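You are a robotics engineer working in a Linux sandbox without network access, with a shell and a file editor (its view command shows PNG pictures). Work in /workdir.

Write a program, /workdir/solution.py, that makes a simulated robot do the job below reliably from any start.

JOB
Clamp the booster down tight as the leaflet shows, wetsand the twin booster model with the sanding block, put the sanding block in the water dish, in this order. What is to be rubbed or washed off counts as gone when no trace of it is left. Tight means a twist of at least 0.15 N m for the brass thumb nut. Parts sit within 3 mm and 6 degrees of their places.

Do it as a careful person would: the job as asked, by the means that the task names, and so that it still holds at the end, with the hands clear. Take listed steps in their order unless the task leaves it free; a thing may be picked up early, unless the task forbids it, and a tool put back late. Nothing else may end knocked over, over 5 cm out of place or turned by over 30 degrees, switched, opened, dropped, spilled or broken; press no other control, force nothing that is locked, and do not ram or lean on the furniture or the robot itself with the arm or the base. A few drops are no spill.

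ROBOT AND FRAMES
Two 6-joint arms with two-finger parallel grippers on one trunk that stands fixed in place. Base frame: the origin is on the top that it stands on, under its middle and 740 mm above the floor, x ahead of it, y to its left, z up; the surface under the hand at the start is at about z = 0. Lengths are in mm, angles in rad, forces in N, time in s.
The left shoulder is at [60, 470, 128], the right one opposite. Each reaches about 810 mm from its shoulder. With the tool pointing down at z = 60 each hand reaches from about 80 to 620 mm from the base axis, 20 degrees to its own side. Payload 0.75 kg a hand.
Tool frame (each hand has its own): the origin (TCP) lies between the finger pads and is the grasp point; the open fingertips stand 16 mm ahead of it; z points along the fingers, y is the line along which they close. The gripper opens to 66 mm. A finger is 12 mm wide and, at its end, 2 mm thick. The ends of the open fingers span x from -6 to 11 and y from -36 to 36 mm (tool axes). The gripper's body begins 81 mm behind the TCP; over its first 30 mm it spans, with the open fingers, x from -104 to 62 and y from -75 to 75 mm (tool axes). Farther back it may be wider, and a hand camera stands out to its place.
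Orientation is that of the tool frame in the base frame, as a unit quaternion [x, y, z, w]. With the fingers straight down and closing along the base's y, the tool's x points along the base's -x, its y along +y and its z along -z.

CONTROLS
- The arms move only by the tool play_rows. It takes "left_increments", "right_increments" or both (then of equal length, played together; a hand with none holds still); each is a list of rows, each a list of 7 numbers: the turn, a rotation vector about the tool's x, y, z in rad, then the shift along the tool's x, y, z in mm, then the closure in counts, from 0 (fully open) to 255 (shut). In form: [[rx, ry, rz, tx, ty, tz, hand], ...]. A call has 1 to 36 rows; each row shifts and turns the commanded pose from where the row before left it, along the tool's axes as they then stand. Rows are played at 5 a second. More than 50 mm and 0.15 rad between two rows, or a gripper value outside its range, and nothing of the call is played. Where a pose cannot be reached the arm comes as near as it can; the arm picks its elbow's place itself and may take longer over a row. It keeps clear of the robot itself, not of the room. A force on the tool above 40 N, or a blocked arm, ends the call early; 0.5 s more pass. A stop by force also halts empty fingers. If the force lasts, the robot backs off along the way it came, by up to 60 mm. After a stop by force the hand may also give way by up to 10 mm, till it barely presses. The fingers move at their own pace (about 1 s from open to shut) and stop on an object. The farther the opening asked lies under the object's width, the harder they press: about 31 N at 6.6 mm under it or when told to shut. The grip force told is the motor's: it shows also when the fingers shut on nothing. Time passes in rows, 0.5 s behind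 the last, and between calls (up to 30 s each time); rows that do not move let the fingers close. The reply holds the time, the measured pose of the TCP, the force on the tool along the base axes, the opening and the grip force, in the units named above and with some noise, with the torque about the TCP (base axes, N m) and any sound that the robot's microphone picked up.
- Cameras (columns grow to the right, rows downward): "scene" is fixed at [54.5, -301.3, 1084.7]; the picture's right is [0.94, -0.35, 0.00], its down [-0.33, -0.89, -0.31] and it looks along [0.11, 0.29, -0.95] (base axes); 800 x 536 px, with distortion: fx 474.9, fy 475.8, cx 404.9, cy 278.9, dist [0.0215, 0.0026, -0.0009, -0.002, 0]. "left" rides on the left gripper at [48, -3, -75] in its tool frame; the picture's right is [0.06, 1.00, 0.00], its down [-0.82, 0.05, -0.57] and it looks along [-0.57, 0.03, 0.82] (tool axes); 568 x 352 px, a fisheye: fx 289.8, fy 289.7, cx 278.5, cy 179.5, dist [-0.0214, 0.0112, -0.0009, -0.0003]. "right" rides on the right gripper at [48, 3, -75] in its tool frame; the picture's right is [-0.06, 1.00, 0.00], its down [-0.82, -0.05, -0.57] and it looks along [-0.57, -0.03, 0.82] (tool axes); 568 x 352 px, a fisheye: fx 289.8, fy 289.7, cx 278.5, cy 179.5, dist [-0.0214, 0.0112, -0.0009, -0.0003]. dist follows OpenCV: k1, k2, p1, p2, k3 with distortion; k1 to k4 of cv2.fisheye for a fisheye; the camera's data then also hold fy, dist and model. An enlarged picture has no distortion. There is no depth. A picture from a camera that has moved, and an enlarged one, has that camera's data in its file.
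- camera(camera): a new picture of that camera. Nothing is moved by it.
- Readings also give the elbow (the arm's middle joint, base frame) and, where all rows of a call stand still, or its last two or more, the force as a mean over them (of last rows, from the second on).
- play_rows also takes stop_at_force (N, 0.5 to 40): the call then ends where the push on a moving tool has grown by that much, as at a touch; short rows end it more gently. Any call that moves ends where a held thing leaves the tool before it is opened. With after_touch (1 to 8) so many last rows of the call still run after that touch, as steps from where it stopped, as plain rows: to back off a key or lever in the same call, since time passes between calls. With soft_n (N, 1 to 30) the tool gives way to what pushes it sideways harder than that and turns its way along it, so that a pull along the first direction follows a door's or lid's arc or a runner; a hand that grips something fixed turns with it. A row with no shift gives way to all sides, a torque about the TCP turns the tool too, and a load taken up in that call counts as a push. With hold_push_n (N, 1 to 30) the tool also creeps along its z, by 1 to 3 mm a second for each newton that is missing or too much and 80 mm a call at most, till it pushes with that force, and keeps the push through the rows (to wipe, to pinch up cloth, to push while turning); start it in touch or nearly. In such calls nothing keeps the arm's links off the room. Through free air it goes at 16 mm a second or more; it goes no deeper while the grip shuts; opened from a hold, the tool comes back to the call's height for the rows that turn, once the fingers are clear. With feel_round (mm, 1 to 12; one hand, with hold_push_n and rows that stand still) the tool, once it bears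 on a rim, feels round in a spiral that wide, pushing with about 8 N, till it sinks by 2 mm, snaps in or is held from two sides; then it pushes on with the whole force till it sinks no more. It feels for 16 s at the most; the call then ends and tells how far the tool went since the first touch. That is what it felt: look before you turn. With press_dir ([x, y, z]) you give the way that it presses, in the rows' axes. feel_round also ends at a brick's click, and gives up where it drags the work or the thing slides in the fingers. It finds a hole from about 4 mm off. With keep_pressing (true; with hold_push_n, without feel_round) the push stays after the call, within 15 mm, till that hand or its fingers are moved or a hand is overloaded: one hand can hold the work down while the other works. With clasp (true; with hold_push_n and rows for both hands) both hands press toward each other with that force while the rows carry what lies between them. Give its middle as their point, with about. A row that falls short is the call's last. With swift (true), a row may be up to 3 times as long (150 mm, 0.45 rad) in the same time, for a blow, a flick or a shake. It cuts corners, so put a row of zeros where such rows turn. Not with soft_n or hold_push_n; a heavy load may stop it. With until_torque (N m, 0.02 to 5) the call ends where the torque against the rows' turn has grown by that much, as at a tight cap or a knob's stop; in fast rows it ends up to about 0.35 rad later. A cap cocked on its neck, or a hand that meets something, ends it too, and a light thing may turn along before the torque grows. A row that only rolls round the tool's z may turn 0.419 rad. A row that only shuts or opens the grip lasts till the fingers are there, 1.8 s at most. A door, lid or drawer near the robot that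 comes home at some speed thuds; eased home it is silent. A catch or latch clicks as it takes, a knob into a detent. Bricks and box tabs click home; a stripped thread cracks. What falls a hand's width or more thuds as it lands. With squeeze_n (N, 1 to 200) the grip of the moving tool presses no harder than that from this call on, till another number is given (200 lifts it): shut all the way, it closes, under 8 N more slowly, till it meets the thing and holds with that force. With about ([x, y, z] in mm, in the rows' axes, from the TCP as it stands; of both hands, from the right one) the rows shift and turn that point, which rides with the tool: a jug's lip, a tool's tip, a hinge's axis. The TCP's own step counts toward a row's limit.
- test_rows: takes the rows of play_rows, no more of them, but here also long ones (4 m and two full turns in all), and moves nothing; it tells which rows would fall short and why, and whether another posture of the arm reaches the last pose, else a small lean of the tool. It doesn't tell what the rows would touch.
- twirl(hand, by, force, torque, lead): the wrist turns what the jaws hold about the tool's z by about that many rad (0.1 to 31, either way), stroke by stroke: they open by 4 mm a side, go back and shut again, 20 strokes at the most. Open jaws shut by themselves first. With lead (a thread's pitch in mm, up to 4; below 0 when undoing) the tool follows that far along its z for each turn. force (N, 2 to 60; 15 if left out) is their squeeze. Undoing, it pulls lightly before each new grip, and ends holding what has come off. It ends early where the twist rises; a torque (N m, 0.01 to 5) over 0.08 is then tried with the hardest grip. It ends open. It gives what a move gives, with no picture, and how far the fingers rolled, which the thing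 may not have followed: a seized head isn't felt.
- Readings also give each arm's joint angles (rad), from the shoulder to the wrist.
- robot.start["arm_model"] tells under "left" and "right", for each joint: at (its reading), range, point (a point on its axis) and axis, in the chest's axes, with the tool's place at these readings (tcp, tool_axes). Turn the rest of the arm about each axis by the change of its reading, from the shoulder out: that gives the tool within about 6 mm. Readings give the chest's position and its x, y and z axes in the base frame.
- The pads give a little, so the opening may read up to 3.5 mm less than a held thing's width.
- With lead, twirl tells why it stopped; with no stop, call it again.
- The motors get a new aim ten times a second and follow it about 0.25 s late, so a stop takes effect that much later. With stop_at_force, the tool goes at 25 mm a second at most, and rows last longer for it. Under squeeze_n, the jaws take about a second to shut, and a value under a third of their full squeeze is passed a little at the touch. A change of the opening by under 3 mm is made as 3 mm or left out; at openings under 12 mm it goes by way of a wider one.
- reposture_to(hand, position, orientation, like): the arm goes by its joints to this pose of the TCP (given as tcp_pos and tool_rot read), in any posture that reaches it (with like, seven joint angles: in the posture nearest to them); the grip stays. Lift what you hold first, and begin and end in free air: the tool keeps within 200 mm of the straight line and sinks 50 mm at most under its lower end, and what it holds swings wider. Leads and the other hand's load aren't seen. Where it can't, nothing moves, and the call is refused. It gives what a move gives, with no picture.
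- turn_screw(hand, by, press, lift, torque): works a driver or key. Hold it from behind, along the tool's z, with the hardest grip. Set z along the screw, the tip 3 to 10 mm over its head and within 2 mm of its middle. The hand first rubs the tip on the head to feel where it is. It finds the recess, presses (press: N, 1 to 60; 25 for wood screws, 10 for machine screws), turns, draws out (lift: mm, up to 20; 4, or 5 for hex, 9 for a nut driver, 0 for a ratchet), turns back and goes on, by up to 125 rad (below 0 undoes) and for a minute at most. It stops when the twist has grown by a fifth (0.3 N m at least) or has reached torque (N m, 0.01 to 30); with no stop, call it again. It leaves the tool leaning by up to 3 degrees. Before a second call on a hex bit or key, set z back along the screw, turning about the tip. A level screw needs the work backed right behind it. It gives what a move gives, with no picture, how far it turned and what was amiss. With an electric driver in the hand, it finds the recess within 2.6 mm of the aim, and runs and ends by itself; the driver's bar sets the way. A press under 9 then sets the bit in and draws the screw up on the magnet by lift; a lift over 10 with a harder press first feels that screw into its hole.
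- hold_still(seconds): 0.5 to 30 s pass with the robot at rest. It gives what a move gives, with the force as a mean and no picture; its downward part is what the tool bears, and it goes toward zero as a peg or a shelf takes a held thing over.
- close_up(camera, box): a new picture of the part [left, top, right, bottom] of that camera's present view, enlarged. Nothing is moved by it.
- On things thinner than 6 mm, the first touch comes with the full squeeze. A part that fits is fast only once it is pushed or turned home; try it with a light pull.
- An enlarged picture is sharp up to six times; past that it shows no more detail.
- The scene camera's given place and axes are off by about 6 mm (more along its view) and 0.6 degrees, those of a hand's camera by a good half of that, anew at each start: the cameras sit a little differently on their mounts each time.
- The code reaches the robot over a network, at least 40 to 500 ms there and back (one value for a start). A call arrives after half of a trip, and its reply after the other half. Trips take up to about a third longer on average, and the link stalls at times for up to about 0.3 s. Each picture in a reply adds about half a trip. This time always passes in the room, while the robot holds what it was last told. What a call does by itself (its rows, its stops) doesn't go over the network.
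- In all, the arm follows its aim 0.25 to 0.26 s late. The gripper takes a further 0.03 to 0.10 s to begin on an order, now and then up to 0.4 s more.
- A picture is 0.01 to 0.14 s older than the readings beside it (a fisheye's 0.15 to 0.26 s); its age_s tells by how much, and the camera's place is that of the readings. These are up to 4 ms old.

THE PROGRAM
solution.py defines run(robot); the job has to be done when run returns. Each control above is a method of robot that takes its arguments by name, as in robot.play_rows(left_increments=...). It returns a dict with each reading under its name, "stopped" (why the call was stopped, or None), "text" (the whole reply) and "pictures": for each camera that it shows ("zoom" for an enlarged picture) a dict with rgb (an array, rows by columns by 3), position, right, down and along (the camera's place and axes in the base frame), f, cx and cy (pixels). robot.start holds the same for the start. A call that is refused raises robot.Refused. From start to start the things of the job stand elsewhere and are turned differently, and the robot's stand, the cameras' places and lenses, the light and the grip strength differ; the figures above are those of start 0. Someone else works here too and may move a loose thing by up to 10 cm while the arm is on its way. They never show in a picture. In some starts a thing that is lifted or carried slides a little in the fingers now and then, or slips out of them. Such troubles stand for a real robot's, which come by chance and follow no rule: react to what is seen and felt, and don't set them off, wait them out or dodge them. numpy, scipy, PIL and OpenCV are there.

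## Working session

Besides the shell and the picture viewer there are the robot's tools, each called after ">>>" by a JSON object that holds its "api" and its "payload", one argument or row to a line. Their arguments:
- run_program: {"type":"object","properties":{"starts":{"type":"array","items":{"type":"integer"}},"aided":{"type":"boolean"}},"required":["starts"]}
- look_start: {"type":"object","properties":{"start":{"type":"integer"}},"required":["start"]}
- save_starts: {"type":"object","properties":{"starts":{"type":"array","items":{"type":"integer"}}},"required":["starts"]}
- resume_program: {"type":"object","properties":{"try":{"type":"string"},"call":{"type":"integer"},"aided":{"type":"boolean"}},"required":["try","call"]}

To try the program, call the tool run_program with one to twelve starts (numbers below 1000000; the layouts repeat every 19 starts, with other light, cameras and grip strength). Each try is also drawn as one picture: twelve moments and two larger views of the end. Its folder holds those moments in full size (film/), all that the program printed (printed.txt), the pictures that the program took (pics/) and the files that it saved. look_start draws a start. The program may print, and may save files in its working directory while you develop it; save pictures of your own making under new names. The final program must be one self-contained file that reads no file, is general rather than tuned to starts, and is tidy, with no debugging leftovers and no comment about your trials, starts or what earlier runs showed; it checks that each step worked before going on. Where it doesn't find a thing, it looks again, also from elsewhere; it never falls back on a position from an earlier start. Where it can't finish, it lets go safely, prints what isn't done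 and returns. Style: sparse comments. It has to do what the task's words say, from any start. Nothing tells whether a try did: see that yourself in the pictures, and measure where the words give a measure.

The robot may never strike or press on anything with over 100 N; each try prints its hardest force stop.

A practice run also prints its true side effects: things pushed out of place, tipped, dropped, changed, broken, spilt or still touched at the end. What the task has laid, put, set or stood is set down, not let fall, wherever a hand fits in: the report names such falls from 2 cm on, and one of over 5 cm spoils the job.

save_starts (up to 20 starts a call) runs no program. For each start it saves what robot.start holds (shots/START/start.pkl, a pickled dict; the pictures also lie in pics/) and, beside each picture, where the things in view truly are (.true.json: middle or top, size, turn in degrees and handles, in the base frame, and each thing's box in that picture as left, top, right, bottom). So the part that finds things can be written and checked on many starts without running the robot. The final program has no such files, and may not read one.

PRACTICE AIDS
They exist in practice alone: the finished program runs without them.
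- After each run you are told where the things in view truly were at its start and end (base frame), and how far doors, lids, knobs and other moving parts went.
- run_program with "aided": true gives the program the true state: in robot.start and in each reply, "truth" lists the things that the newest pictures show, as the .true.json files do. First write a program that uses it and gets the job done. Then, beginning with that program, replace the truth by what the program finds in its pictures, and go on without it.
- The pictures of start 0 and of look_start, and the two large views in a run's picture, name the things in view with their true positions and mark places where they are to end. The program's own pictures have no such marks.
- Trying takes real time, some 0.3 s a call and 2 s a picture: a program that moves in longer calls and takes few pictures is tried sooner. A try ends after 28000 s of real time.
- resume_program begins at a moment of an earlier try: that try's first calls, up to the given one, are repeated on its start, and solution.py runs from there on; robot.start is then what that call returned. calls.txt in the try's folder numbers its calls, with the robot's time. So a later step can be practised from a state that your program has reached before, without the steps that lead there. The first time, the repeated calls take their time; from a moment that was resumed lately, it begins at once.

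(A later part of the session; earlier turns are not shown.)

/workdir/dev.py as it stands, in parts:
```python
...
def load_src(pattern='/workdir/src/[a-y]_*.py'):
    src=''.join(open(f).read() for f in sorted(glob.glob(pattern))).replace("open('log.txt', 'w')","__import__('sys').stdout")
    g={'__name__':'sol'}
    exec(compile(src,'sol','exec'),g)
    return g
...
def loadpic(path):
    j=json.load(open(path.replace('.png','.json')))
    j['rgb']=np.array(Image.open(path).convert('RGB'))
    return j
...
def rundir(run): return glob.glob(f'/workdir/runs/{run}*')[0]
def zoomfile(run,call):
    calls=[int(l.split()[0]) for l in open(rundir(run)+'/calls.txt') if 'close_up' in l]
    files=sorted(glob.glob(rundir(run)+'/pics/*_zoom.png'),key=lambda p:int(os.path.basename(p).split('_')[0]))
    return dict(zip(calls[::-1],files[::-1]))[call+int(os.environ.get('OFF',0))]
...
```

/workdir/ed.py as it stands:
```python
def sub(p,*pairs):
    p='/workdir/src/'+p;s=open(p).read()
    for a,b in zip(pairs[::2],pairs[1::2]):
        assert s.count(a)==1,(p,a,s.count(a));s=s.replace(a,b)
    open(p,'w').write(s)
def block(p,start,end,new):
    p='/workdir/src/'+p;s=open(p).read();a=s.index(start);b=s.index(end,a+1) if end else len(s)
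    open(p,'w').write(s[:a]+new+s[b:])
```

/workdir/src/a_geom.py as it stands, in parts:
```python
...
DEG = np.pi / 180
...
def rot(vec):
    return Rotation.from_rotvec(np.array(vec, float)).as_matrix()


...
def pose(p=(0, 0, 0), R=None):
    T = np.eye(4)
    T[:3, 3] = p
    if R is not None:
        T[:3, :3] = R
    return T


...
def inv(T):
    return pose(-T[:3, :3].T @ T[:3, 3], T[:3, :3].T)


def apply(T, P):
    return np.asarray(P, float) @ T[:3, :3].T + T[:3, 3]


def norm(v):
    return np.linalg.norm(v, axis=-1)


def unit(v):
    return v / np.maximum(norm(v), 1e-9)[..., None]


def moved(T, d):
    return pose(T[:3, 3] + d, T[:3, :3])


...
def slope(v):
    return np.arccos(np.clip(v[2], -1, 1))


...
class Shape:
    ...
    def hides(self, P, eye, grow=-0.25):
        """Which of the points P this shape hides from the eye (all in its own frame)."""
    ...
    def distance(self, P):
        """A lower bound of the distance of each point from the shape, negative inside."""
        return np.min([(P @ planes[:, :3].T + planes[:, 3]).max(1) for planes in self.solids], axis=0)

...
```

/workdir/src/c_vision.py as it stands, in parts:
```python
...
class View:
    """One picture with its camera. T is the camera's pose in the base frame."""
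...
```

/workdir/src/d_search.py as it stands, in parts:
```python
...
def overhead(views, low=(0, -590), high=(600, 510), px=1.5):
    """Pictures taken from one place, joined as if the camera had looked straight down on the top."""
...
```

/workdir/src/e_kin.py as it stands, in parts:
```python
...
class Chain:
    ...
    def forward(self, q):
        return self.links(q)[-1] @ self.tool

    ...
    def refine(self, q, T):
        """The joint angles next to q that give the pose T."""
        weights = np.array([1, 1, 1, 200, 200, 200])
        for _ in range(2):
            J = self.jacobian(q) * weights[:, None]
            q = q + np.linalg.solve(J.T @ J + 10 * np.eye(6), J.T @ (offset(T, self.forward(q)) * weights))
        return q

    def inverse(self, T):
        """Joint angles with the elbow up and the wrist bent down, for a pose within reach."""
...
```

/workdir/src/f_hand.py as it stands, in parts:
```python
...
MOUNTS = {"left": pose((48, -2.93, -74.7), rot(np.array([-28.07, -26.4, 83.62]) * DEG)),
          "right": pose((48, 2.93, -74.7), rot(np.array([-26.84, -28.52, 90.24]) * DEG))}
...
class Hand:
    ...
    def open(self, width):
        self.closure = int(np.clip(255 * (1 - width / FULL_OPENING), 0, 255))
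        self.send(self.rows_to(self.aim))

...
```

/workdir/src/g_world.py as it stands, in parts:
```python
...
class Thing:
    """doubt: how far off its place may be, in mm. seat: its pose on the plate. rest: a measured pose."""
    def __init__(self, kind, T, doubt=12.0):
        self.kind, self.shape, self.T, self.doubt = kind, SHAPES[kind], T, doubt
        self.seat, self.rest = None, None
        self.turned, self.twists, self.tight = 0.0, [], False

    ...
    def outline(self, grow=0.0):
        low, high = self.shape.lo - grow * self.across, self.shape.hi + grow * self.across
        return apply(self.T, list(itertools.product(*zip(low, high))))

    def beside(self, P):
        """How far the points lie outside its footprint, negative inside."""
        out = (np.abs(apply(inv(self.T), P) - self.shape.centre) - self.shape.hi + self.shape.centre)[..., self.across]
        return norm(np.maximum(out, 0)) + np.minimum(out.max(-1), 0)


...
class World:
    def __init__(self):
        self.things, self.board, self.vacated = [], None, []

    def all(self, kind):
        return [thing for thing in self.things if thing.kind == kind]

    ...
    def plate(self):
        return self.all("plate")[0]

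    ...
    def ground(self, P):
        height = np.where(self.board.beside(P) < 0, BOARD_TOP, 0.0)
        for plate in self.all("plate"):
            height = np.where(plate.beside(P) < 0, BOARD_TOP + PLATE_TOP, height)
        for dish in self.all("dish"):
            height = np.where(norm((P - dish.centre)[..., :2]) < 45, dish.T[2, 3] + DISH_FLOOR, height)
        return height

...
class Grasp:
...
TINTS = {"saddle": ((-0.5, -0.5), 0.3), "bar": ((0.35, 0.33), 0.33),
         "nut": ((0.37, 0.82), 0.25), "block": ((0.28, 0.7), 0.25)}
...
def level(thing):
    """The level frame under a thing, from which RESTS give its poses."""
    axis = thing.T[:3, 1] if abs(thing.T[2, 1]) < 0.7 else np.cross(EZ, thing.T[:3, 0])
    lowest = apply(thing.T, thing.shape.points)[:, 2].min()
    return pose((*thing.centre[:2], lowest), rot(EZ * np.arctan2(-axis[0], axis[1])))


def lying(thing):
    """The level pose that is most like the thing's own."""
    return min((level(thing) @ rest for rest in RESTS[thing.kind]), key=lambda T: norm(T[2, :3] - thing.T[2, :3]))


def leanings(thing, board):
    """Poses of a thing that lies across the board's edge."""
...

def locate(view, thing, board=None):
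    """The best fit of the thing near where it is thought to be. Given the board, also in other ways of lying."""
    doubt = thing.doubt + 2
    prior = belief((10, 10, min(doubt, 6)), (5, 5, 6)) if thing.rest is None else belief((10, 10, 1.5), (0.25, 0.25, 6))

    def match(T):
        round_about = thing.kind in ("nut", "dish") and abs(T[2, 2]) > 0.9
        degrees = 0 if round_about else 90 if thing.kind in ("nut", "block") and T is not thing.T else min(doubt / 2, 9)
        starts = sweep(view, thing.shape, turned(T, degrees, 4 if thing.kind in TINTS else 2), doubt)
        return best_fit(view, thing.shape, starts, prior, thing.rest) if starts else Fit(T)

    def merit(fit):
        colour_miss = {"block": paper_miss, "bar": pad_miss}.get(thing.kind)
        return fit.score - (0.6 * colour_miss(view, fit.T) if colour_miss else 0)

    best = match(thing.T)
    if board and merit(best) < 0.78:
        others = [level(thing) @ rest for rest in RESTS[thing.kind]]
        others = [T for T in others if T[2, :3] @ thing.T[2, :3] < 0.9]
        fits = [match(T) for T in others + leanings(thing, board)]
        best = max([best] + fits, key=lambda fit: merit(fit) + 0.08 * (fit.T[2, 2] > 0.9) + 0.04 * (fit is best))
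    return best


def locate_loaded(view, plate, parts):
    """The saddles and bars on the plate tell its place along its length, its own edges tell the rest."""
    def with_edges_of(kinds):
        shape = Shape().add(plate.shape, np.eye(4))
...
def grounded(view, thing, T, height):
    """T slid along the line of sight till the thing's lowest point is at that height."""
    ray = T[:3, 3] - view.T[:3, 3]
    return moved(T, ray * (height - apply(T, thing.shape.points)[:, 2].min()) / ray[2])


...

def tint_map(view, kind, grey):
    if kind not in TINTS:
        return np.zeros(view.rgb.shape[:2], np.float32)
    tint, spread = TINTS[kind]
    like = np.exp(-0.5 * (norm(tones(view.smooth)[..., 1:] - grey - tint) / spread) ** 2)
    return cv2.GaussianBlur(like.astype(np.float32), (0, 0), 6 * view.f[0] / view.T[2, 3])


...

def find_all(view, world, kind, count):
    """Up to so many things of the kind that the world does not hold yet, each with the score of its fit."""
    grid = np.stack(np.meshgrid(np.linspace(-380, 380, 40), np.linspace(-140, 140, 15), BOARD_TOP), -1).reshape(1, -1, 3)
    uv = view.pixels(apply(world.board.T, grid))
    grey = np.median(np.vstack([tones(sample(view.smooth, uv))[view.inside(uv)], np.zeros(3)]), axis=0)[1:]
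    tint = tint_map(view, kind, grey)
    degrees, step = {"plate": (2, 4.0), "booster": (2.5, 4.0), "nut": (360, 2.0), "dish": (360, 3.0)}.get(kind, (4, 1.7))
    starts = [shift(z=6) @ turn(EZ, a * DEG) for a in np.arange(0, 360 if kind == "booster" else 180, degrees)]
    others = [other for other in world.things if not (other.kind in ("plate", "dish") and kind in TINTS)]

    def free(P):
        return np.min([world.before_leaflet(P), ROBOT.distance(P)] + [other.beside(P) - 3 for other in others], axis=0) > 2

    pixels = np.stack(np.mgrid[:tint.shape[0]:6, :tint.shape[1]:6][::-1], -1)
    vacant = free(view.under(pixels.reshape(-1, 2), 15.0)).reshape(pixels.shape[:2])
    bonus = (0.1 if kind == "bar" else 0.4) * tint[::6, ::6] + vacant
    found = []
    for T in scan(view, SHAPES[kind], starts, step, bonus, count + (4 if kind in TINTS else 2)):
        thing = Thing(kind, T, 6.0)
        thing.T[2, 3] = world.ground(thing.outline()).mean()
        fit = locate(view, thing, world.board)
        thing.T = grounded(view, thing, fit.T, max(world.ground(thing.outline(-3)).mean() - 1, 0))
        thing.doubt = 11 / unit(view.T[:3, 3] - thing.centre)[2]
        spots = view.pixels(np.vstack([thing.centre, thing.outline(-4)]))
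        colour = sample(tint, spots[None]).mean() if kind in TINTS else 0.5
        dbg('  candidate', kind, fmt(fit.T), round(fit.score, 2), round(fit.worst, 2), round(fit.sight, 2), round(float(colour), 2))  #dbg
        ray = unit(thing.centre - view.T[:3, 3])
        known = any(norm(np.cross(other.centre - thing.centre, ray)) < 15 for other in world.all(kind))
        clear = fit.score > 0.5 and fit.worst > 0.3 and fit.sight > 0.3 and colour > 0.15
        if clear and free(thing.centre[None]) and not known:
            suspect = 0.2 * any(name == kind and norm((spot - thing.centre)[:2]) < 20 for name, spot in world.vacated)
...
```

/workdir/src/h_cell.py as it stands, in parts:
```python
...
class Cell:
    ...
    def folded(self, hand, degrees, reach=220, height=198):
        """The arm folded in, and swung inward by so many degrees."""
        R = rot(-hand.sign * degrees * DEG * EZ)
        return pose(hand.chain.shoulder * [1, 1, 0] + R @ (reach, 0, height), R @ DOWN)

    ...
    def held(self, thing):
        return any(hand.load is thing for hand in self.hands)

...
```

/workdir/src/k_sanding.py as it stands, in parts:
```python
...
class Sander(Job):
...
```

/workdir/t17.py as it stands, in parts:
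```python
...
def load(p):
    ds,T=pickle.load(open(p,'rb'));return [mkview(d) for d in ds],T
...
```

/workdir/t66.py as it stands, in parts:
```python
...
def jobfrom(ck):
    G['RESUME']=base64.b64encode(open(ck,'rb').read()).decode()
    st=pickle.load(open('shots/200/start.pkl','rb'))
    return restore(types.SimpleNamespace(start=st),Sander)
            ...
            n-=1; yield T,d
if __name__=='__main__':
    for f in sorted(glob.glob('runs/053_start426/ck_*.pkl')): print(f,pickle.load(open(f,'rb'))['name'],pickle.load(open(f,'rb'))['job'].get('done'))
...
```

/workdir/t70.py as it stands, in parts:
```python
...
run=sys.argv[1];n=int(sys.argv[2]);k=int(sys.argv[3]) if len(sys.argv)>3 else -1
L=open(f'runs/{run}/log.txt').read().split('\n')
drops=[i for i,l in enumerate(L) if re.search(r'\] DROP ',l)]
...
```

View /workdir/v/ends.png

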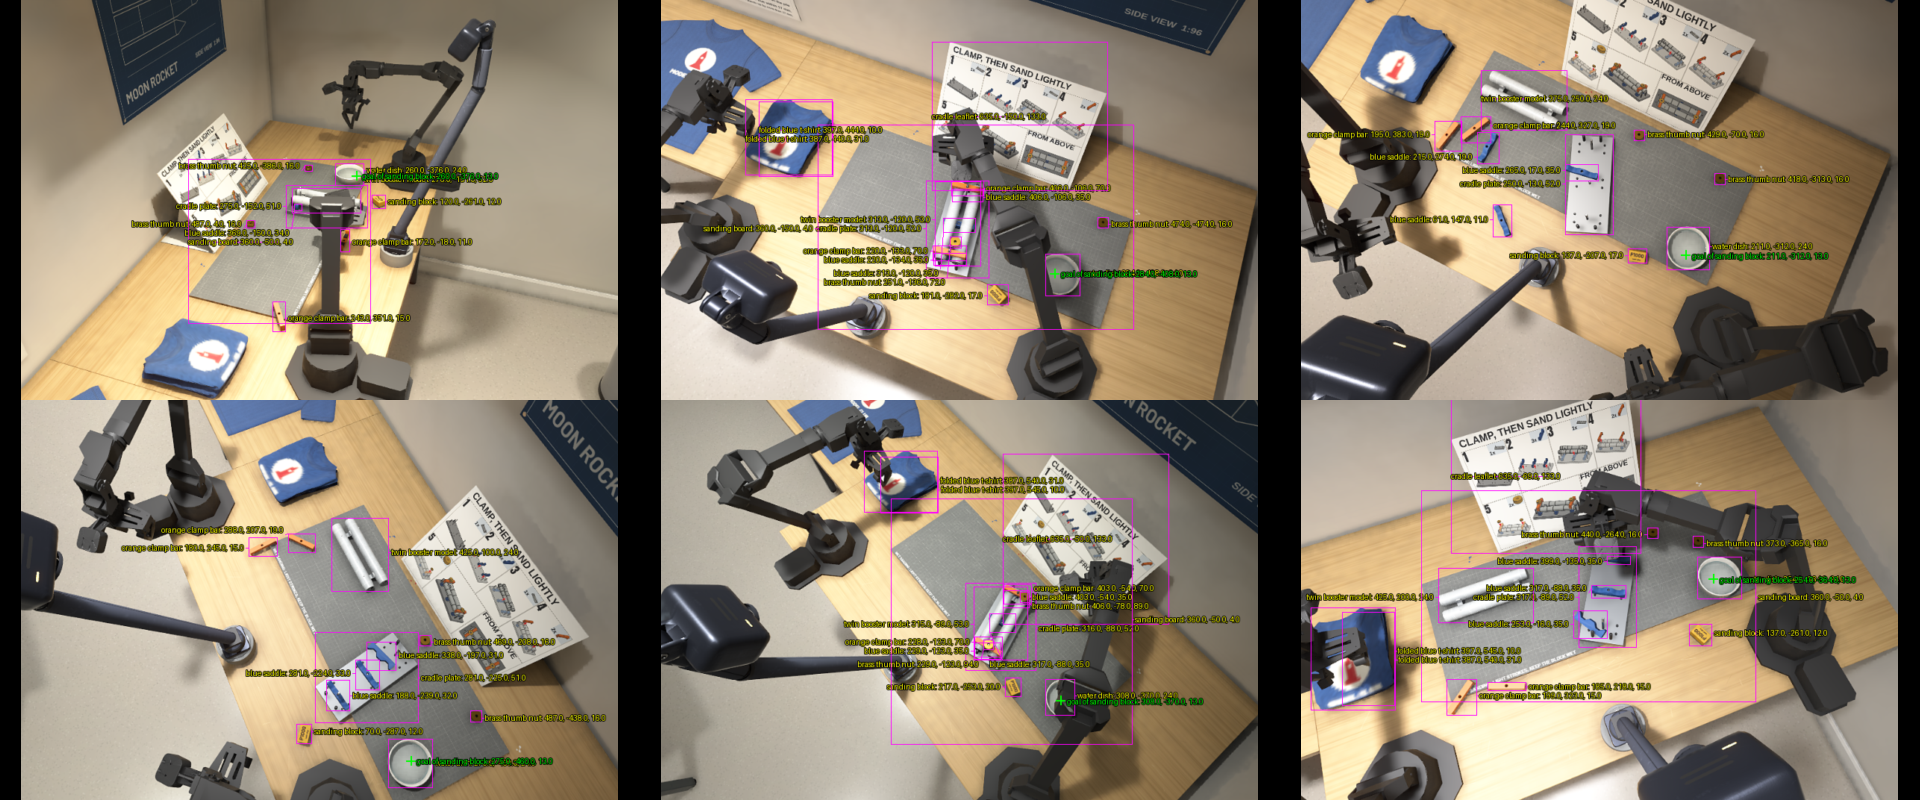

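```bash
cd /workdir && rm -rf /tmp/src_059 && cp -r src /tmp/src_059 && python - <<'EOF'
from ed import sub, block
sub('g_world.py',
'''def tint_map(''','''def surfaced(view, thing, world):
    """The thing's pose slid toward the camera till it is neither in nor behind the plate and what sits on it."""
    cradle = [other for other in world.things if other.kind == "plate" or other.seat is not None]
    grid = np.stack(np.meshgrid(*np.linspace(thing.shape.lo + 1, thing.shape.hi - 1, 7).T), -1).reshape(-1, 3)
    eye, P = view.T[:3, 3], apply(thing.T, grid[thing.shape.distance(grid) < 0])
    for slide in np.arange(0, 160, 2)[:, None] * unit(eye - thing.centre):
        inside, hidden = np.zeros((2, len(P)), bool)
        for other in cradle:
            inside |= other.shape.distance(apply(inv(other.T), P + slide)) < 0
            hidden |= other.shape.hides(apply(inv(other.T), P + slide), apply(inv(other.T), eye))
        if inside.mean() < 0.08 and hidden.mean() < 0.6:
            return moved(thing.T, slide)
    return thing.T


def tint_map(''',
'''    others = [other for other in world.things if not (other.kind in ("plate", "dish") and kind in TINTS)]
''','''    bearers = [other for other in world.things if other.kind in ("plate", "dish") or other.seat is not None]
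    others = [other for other in world.things if other.kind == kind or not (other in bearers and kind in TINTS)]
''',
'''        thing.T[2, 3] = world.ground(thing.outline()).mean()
        fit = locate(view, thing, world.board)
        thing.T = grounded(view, thing, fit.T, max(world.ground(thing.outline(-3)).mean() - 1, 0))
''','''        thing.T = grounded(view, thing, T, world.ground(thing.outline()).mean())
        height = max(world.ground(thing.outline(-3)).mean() - 1, 0)
        thing.T = surfaced(view, thing, world)
        fit = locate(view, thing, world)
        thing.T = grounded(view, thing, fit.T, height)
        thing.T = surfaced(view, thing, world)
''',
'''def locate(view, thing, board=None):
    """The best fit of the thing near where it is thought to be. Given the board, also in other ways of lying."""''',
'''def locate(view, thing, world=None):
    """The best fit of the thing near where it is thought to be. Given the world, also in other ways of lying."""''',
'    if board and merit(best) < 0.78:','    if world and merit(best) < 0.78:',
'leanings(thing, board)]','leanings(thing, world.board)]',
'''0.04 * (fit is best))
''','''0.04 * (fit is best))
        if thing.kind in TINTS and world.plate.beside(apply(best.T, thing.shape.points)).min() < 0:
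            centre, axes = apply(best.T, thing.shape.centre), level(Thing(thing.kind, best.T))[:3, :3]
            tilts = [rot(axes @ tilt * DEG) for tilt in ((0, 25, 0), (0, -25, 0), (15, 0, 0), (-15, 0, 0))]
            fits = [match(pose(centre, tilt @ best.T[:3, :3]) @ pose(-thing.shape.centre)) for tilt in tilts]
            best = max([best] + fits, key=lambda fit: merit(fit) + 0.06 * (fit is best))
''')
EOF
cat > t71.py <<'EOF'
"""Offline: the search after each test drop, old against new."""
import dev,base64,sys,types,re
from dev import *
NEW=Sander.__init__.__globals__; OLD=load_src('/tmp/src_059/[a-y]_*.py')
def jobfrom(G,ck):
    G['RESUME']=base64.b64encode(open(ck,'rb').read()).decode(); G['dbg']=lambda *a:None
    return G['restore'](types.SimpleNamespace(start=pickle.load(open('shots/200/start.pkl','rb'))),G['Sander'])
def mosaics(run,job,first,last):
    calls=[int(l.split()[0]) for l in open(rundir(run)+'/calls.txt') if 'close_up' in l]
    groups=[]
    for c in calls:
        if groups and groups[-1][-1]==c-1: groups[-1].append(c)
        else: groups.append([c])
    for g in groups:
        if len(g)>=3 and first<g[0]<last:
            vs=[View(loadpic(zoomfile(run,c))) for c in g]
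            for v in vs:
                if norm(v.T[:3,3]-job.scene_lens.T[:3,3])<5: v.T=moved(v.T,job.scene_shift); name='scene'
                else:
                    hand=min(job.hands,key=lambda h:min(norm((v.T@inv(MOUNTS[h.side]))[:3,3]-job.folded(h,*w)[:3,3]) for w in ((50,130,300),(45,460,260),(10,130,300),(85,130,300))))
                    T=v.T@inv(MOUNTS[hand.side]); q=hand.chain.refine(hand.chain.inverse(T),T); v.T=hand.chain.forward(q+hand.error)@hand.mount; name=hand.side
            yield g[-1],name,overhead(vs)
if __name__=='__main__':
  for run in sys.argv[1:]:
    L=open(rundir(run)+'/log.txt').read().split('\n')
    for i,l in enumerate(L):
        m=re.match(r'\[(\d+)\] DROP (\w+) (.*)',l)
        if not m: continue
        n,kind=int(m[1]),m[2]; truth=list(eval(m[3])) or [((172,-18,11),1,180,0)]
        last=next((int(k[1:k.index(']')]) for k in L[i+1:] if '] shut' in k or 'STEP' in k))
        jobs=[jobfrom(G,f'{rundir(run)}/ck_{n}.pkl') for G in (OLD,NEW)]
        for j in jobs: j.world.things=[t for t in j.world.things if not j.held(t)]
        truth=max(truth,key=lambda t:min([norm(t[0]-o.centre) for o in jobs[0].world.all(kind)]+[999]))
        print(run,n,kind,truth[:3])
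        for k,(c,name,v) in zip(range(4),mosaics(run,jobs[0],n,last)):
            res=[]
            for G,j in zip((OLD,NEW),jobs):
                f=G['find_all'](v,j.world,kind,1)
                res.append(f"{(f[0][0].centre-truth[0]).round()} tilt {slope(f[0][0].T[:3,2])/DEG:.0f} s {f[0][1]:.2f}" if f else 'none')
            print('   ',c,name,' | '.join(r.ljust(42) for r in res),flush=True)
EOF
(python t71.py 059_start400 059_start402 059_start403 > /tmp/a.txt 2>&1 &) ; python t71.py 059_start405 059_start407 059_start408 > /tmp/b.txt 2>&1; sleep 20; cat /tmp/a.txt /tmp/b.txt
```

```text
059_start400 163 saddle ((285.0, -82.0, 26.0), 89.0, 90)
    186 left [-4. 11.  6.] tilt 89 s 0.71               | [-4. 11.  6.] tilt 89 s 0.71              
059_start400 318 saddle ((209.0, -34.0, 15.0), 5.0, 90)
    341 left [122. 298.   3.] tilt 0 s 0.90             | [122. 298.   3.] tilt 0 s 0.90            
    365 left [122. 298.   3.] tilt 0 s 0.90             | [122. 298.   3.] tilt 0 s 0.90            
    383 right [ 2.  7. -4.] tilt 92 s 0.52               | [ 2.  7. -4.] tilt 92 s 0.52              
    394 left [-1. -1. -4.] tilt 90 s 0.73               | [-1. -1. -4.] tilt 90 s 0.73              
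059_start400 644 saddle ((360.0, -95.0, 30.0), 77.0, 89)
    667 left none                                       | [-5. 12.  7.] tilt 88 s 0.68              
    684 right none                                       | none                                      
    695 left [4. 5. 9.] tilt 89 s 0.74                  | [ 4.  7. 11.] tilt 94 s 0.76              
059_start400 897 bar ((172, -18, 11), 1, 180)
    917 left [ 29. 332.   9.] tilt 14 s 0.54            | [ 29. 289.   9.] tilt 15 s 0.45           
    935 right none                                       | none                                      
    946 left none                                       | none                                      
    959 right [ 226. -116.   22.] tilt 95 s 0.53         | [ 229. -119.   25.] tilt 6 s 0.55         
059_start402 106 saddle ((329.0, -62.0, 30.0), 96.0, 90)
    123 scene none                                       | [-1. -3.  6.] tilt 89 s 0.76              
    139 scene none                                       | [-1. -3.  6.] tilt 89 s 0.76              
    154 left [-4.  9.  7.] tilt 89 s 0.62               | [-4.  9.  6.] tilt 89 s 0.62              
059_start402 261 saddle ((266.0, -29.0, 15.0), -119.0, 90)
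    282 scene [ 1. -1. -1.] tilt 90 s 0.84               | [ 1. -1. -1.] tilt 90 s 0.84              
059_start402 451 saddle ((352.0, -74.0, 35.0), -173.0, 0)
    472 scene [  6.  -1. -10.] tilt 1 s 0.88             | [ 2. -2. -1.] tilt 1 s 0.89               
059_start402 601 bar ((263.0, -36.0, 19.0), 125.0, 180)
    622 scene [ 1. -1. -0.] tilt 179 s 0.75              | [ 1. -1. -0.] tilt 179 s 0.75             
059_start402 768 bar ((354.0, -51.0, 46.0), 8.0, 47)
    789 scene none                                       | none                                      
    805 scene none                                       | none                                      
    820 left [ 13.  -8. -16.] tilt 12 s 0.52            | [ 2. 11. -2.] tilt 12 s 0.52              
    838 right none                                       | none                                      
059_start402 979 nut ((251.0, -136.0, 72.0), 115.0, 3)
    1000 scene none                                       | [ 17.   6. -41.] tilt 20 s 0.82           
059_start405 106 saddle ((236.0, -155.0, 15.0), -130.0, 90)
    125 scene [ 3. -2.  1.] tilt 83 s 0.93               | [ 3. -2.  1.] tilt 83 s 0.93              
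    228 scene [-1. 17. -0.] tilt 8 s 0.90                | [-1. 17. -0.] tilt 8 s 0.90               
059_start405 341 saddle ((206.0, -192.0, 33.0), -172.0, 1)
    364 scene [  3.  -1. -10.] tilt 1 s 0.90             | [ 3. -3. -2.] tilt 1 s 0.90               
059_start405 476 saddle ((338.0, -197.0, 31.0), 0.0, 91)
    499 scene [  3.  -3. -10.] tilt 91 s 0.88            | [ 1. -4. -2.] tilt 91 s 0.88              
    513 scene [  3.  -3. -10.] tilt 91 s 0.88            | [ 1. -4. -2.] tilt 91 s 0.88              
    542 left none                                       | none                                      
    560 right [  8.  -1. -10.] tilt 92 s 0.82            | [ 3. -6. -2.] tilt 92 s 0.82              
059_start407 108 saddle ((336.0, -10.0, 28.0), 111.0, 103)
    127 scene [-6. -1.  2.] tilt 103 s 0.82              | [-6. -2.  3.] tilt 103 s 0.82             
059_start407 236 saddle ((184.0, -40.0, 23.0), -160.0, 18)
    259 scene [-6. -0.  1.] tilt 18 s 0.79               | [-6. -0.  1.] tilt 18 s 0.79              
059_start407 347 saddle ((362.0, -28.0, 35.0), 22.0, 0)
    370 scene [-2.  1. -9.] tilt 2 s 0.89                | [-4. -1. -2.] tilt 1 s 0.89               
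059_start407 528 bar ((180.0, 3.0, 11.0), 128.0, 90)
    551 scene [-5.  1.  2.] tilt 106 s 0.76              | [-5.  1.  2.] tilt 106 s 0.76             
059_start407 660 bar ((423.0, 12.0, 15.0), -9.0, 90)
    683 scene [-5. -1.  1.] tilt 91 s 0.83               | [-5. -1.  1.] tilt 91 s 0.83              
    748 scene [21. 25.  1.] tilt 90 s 0.86               | [21. 25.  1.] tilt 90 s 0.86              
059_start407 957 nut ((305.0, -173.0, 16.0), 7.0, 0)
    980 scene [-6. -1. -1.] tilt 3 s 0.87                | [-6. -1. -1.] tilt 3 s 0.87               
059_start407 1044 nut ((406.0, -78.0, 89.0), 89.0, 0)
    1063 scene [ 23.  12. -65.] tilt 19 s 0.66            | [-3.  0. -6.] tilt 2 s 0.78               
    1077 scene [ 23.  12. -65.] tilt 20 s 0.66            | [-3.  0. -6.] tilt 2 s 0.79               
    1095 scene [ 23.  12. -65.] tilt 19 s 0.66            | [-3.  0. -6.] tilt 2 s 0.78               
    1110 left none                                       | none                                      
059_start408 104 saddle ((307.0, -5.0, 31.0), -31.0, 18)
    121 scene [1. 3. 6.] tilt 18 s 0.80                  | [1. 3. 6.] tilt 18 s 0.80                 
059_start408 176 saddle ((382.0, -118.0, 35.0), -28.0, 0)
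    193 scene [ 3.  3. -3.] tilt 2 s 0.82                | [1. 3. 0.] tilt 2 s 0.82                  
    205 scene [ 3.  3. -3.] tilt 2 s 0.82                | [1. 3. 0.] tilt 2 s 0.82                  
    234 left none                                       | [ 1.  9. -0.] tilt 0 s 0.69               
    252 right [  9.  12. -10.] tilt 1 s 0.62             | [1. 3. 0.] tilt 1 s 0.63                  
059_start408 383 saddle ((253.0, -16.0, 35.0), -59.0, 61)
    404 scene [  5.   5. -13.] tilt 91 s 0.74            | [ 5.  3. -6.] tilt 62 s 0.79              
    416 scene [ 5.  5. -7.] tilt 82 s 0.75               | [ 5.  3. -6.] tilt 62 s 0.79              
    432 scene [ 5.  5. -7.] tilt 82 s 0.75               | [ 5.  3. -6.] tilt 62 s 0.79              
    447 left none                                       | [ 3. -1. -2.] tilt 38 s 0.60              
```

```bash
cd /workdir && ls src && wc -l src/*.py && ls /tmp/final_054.py /tmp/src_054 /tmp/src_059 2>&1 | head -40; ls runs | tail -20
```

```text
a_geom.py
b_shapes.py
base0.py
c_vision.py
d_search.py
e_kin.py
f_hand.py
g_world.py
h_cell.py
i_handling.py
j_job.py
k_sanding.py
x0.py
y_dbg.py
z_main.py
   198 src/a_geom.py
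   108 src/b_shapes.py
    41 src/base0.py
   161 src/c_vision.py
   121 src/d_search.py
    77 src/e_kin.py
   231 src/f_hand.py
   376 src/g_world.py
   277 src/h_cell.py
   268 src/i_handling.py
   231 src/j_job.py
   190 src/k_sanding.py
    32 src/x0.py
    61 src/y_dbg.py
    41 src/z_main.py
  2413 total
/tmp/final_054.py

/tmp/src_054:
a_geom.py
b_shapes.py
base0.py
c_vision.py
d_search.py
e_kin.py
f_hand.py
g_world.py
h_cell.py
i_handling.py
j_job.py
k_sanding.py
x0.py
y_dbg.py
z_main.py

/tmp/src_059:
a_geom.py
b_shapes.py
base0.py
c_vision.py
d_search.py
e_kin.py
f_hand.py
g_world.py
h_cell.py
i_handling.py
j_job.py
k_sanding.py
x0.py
y_dbg.py
z_main.py
055_start436
055_start437
055_start438
055_start439
055_start440
055_start441
055_start442
055_start443
055_start444
055_start445
055_start446
055_start447
057_start439
058_start439
059_start400
059_start402
059_start403
059_start405
059_start407
059_start408
```

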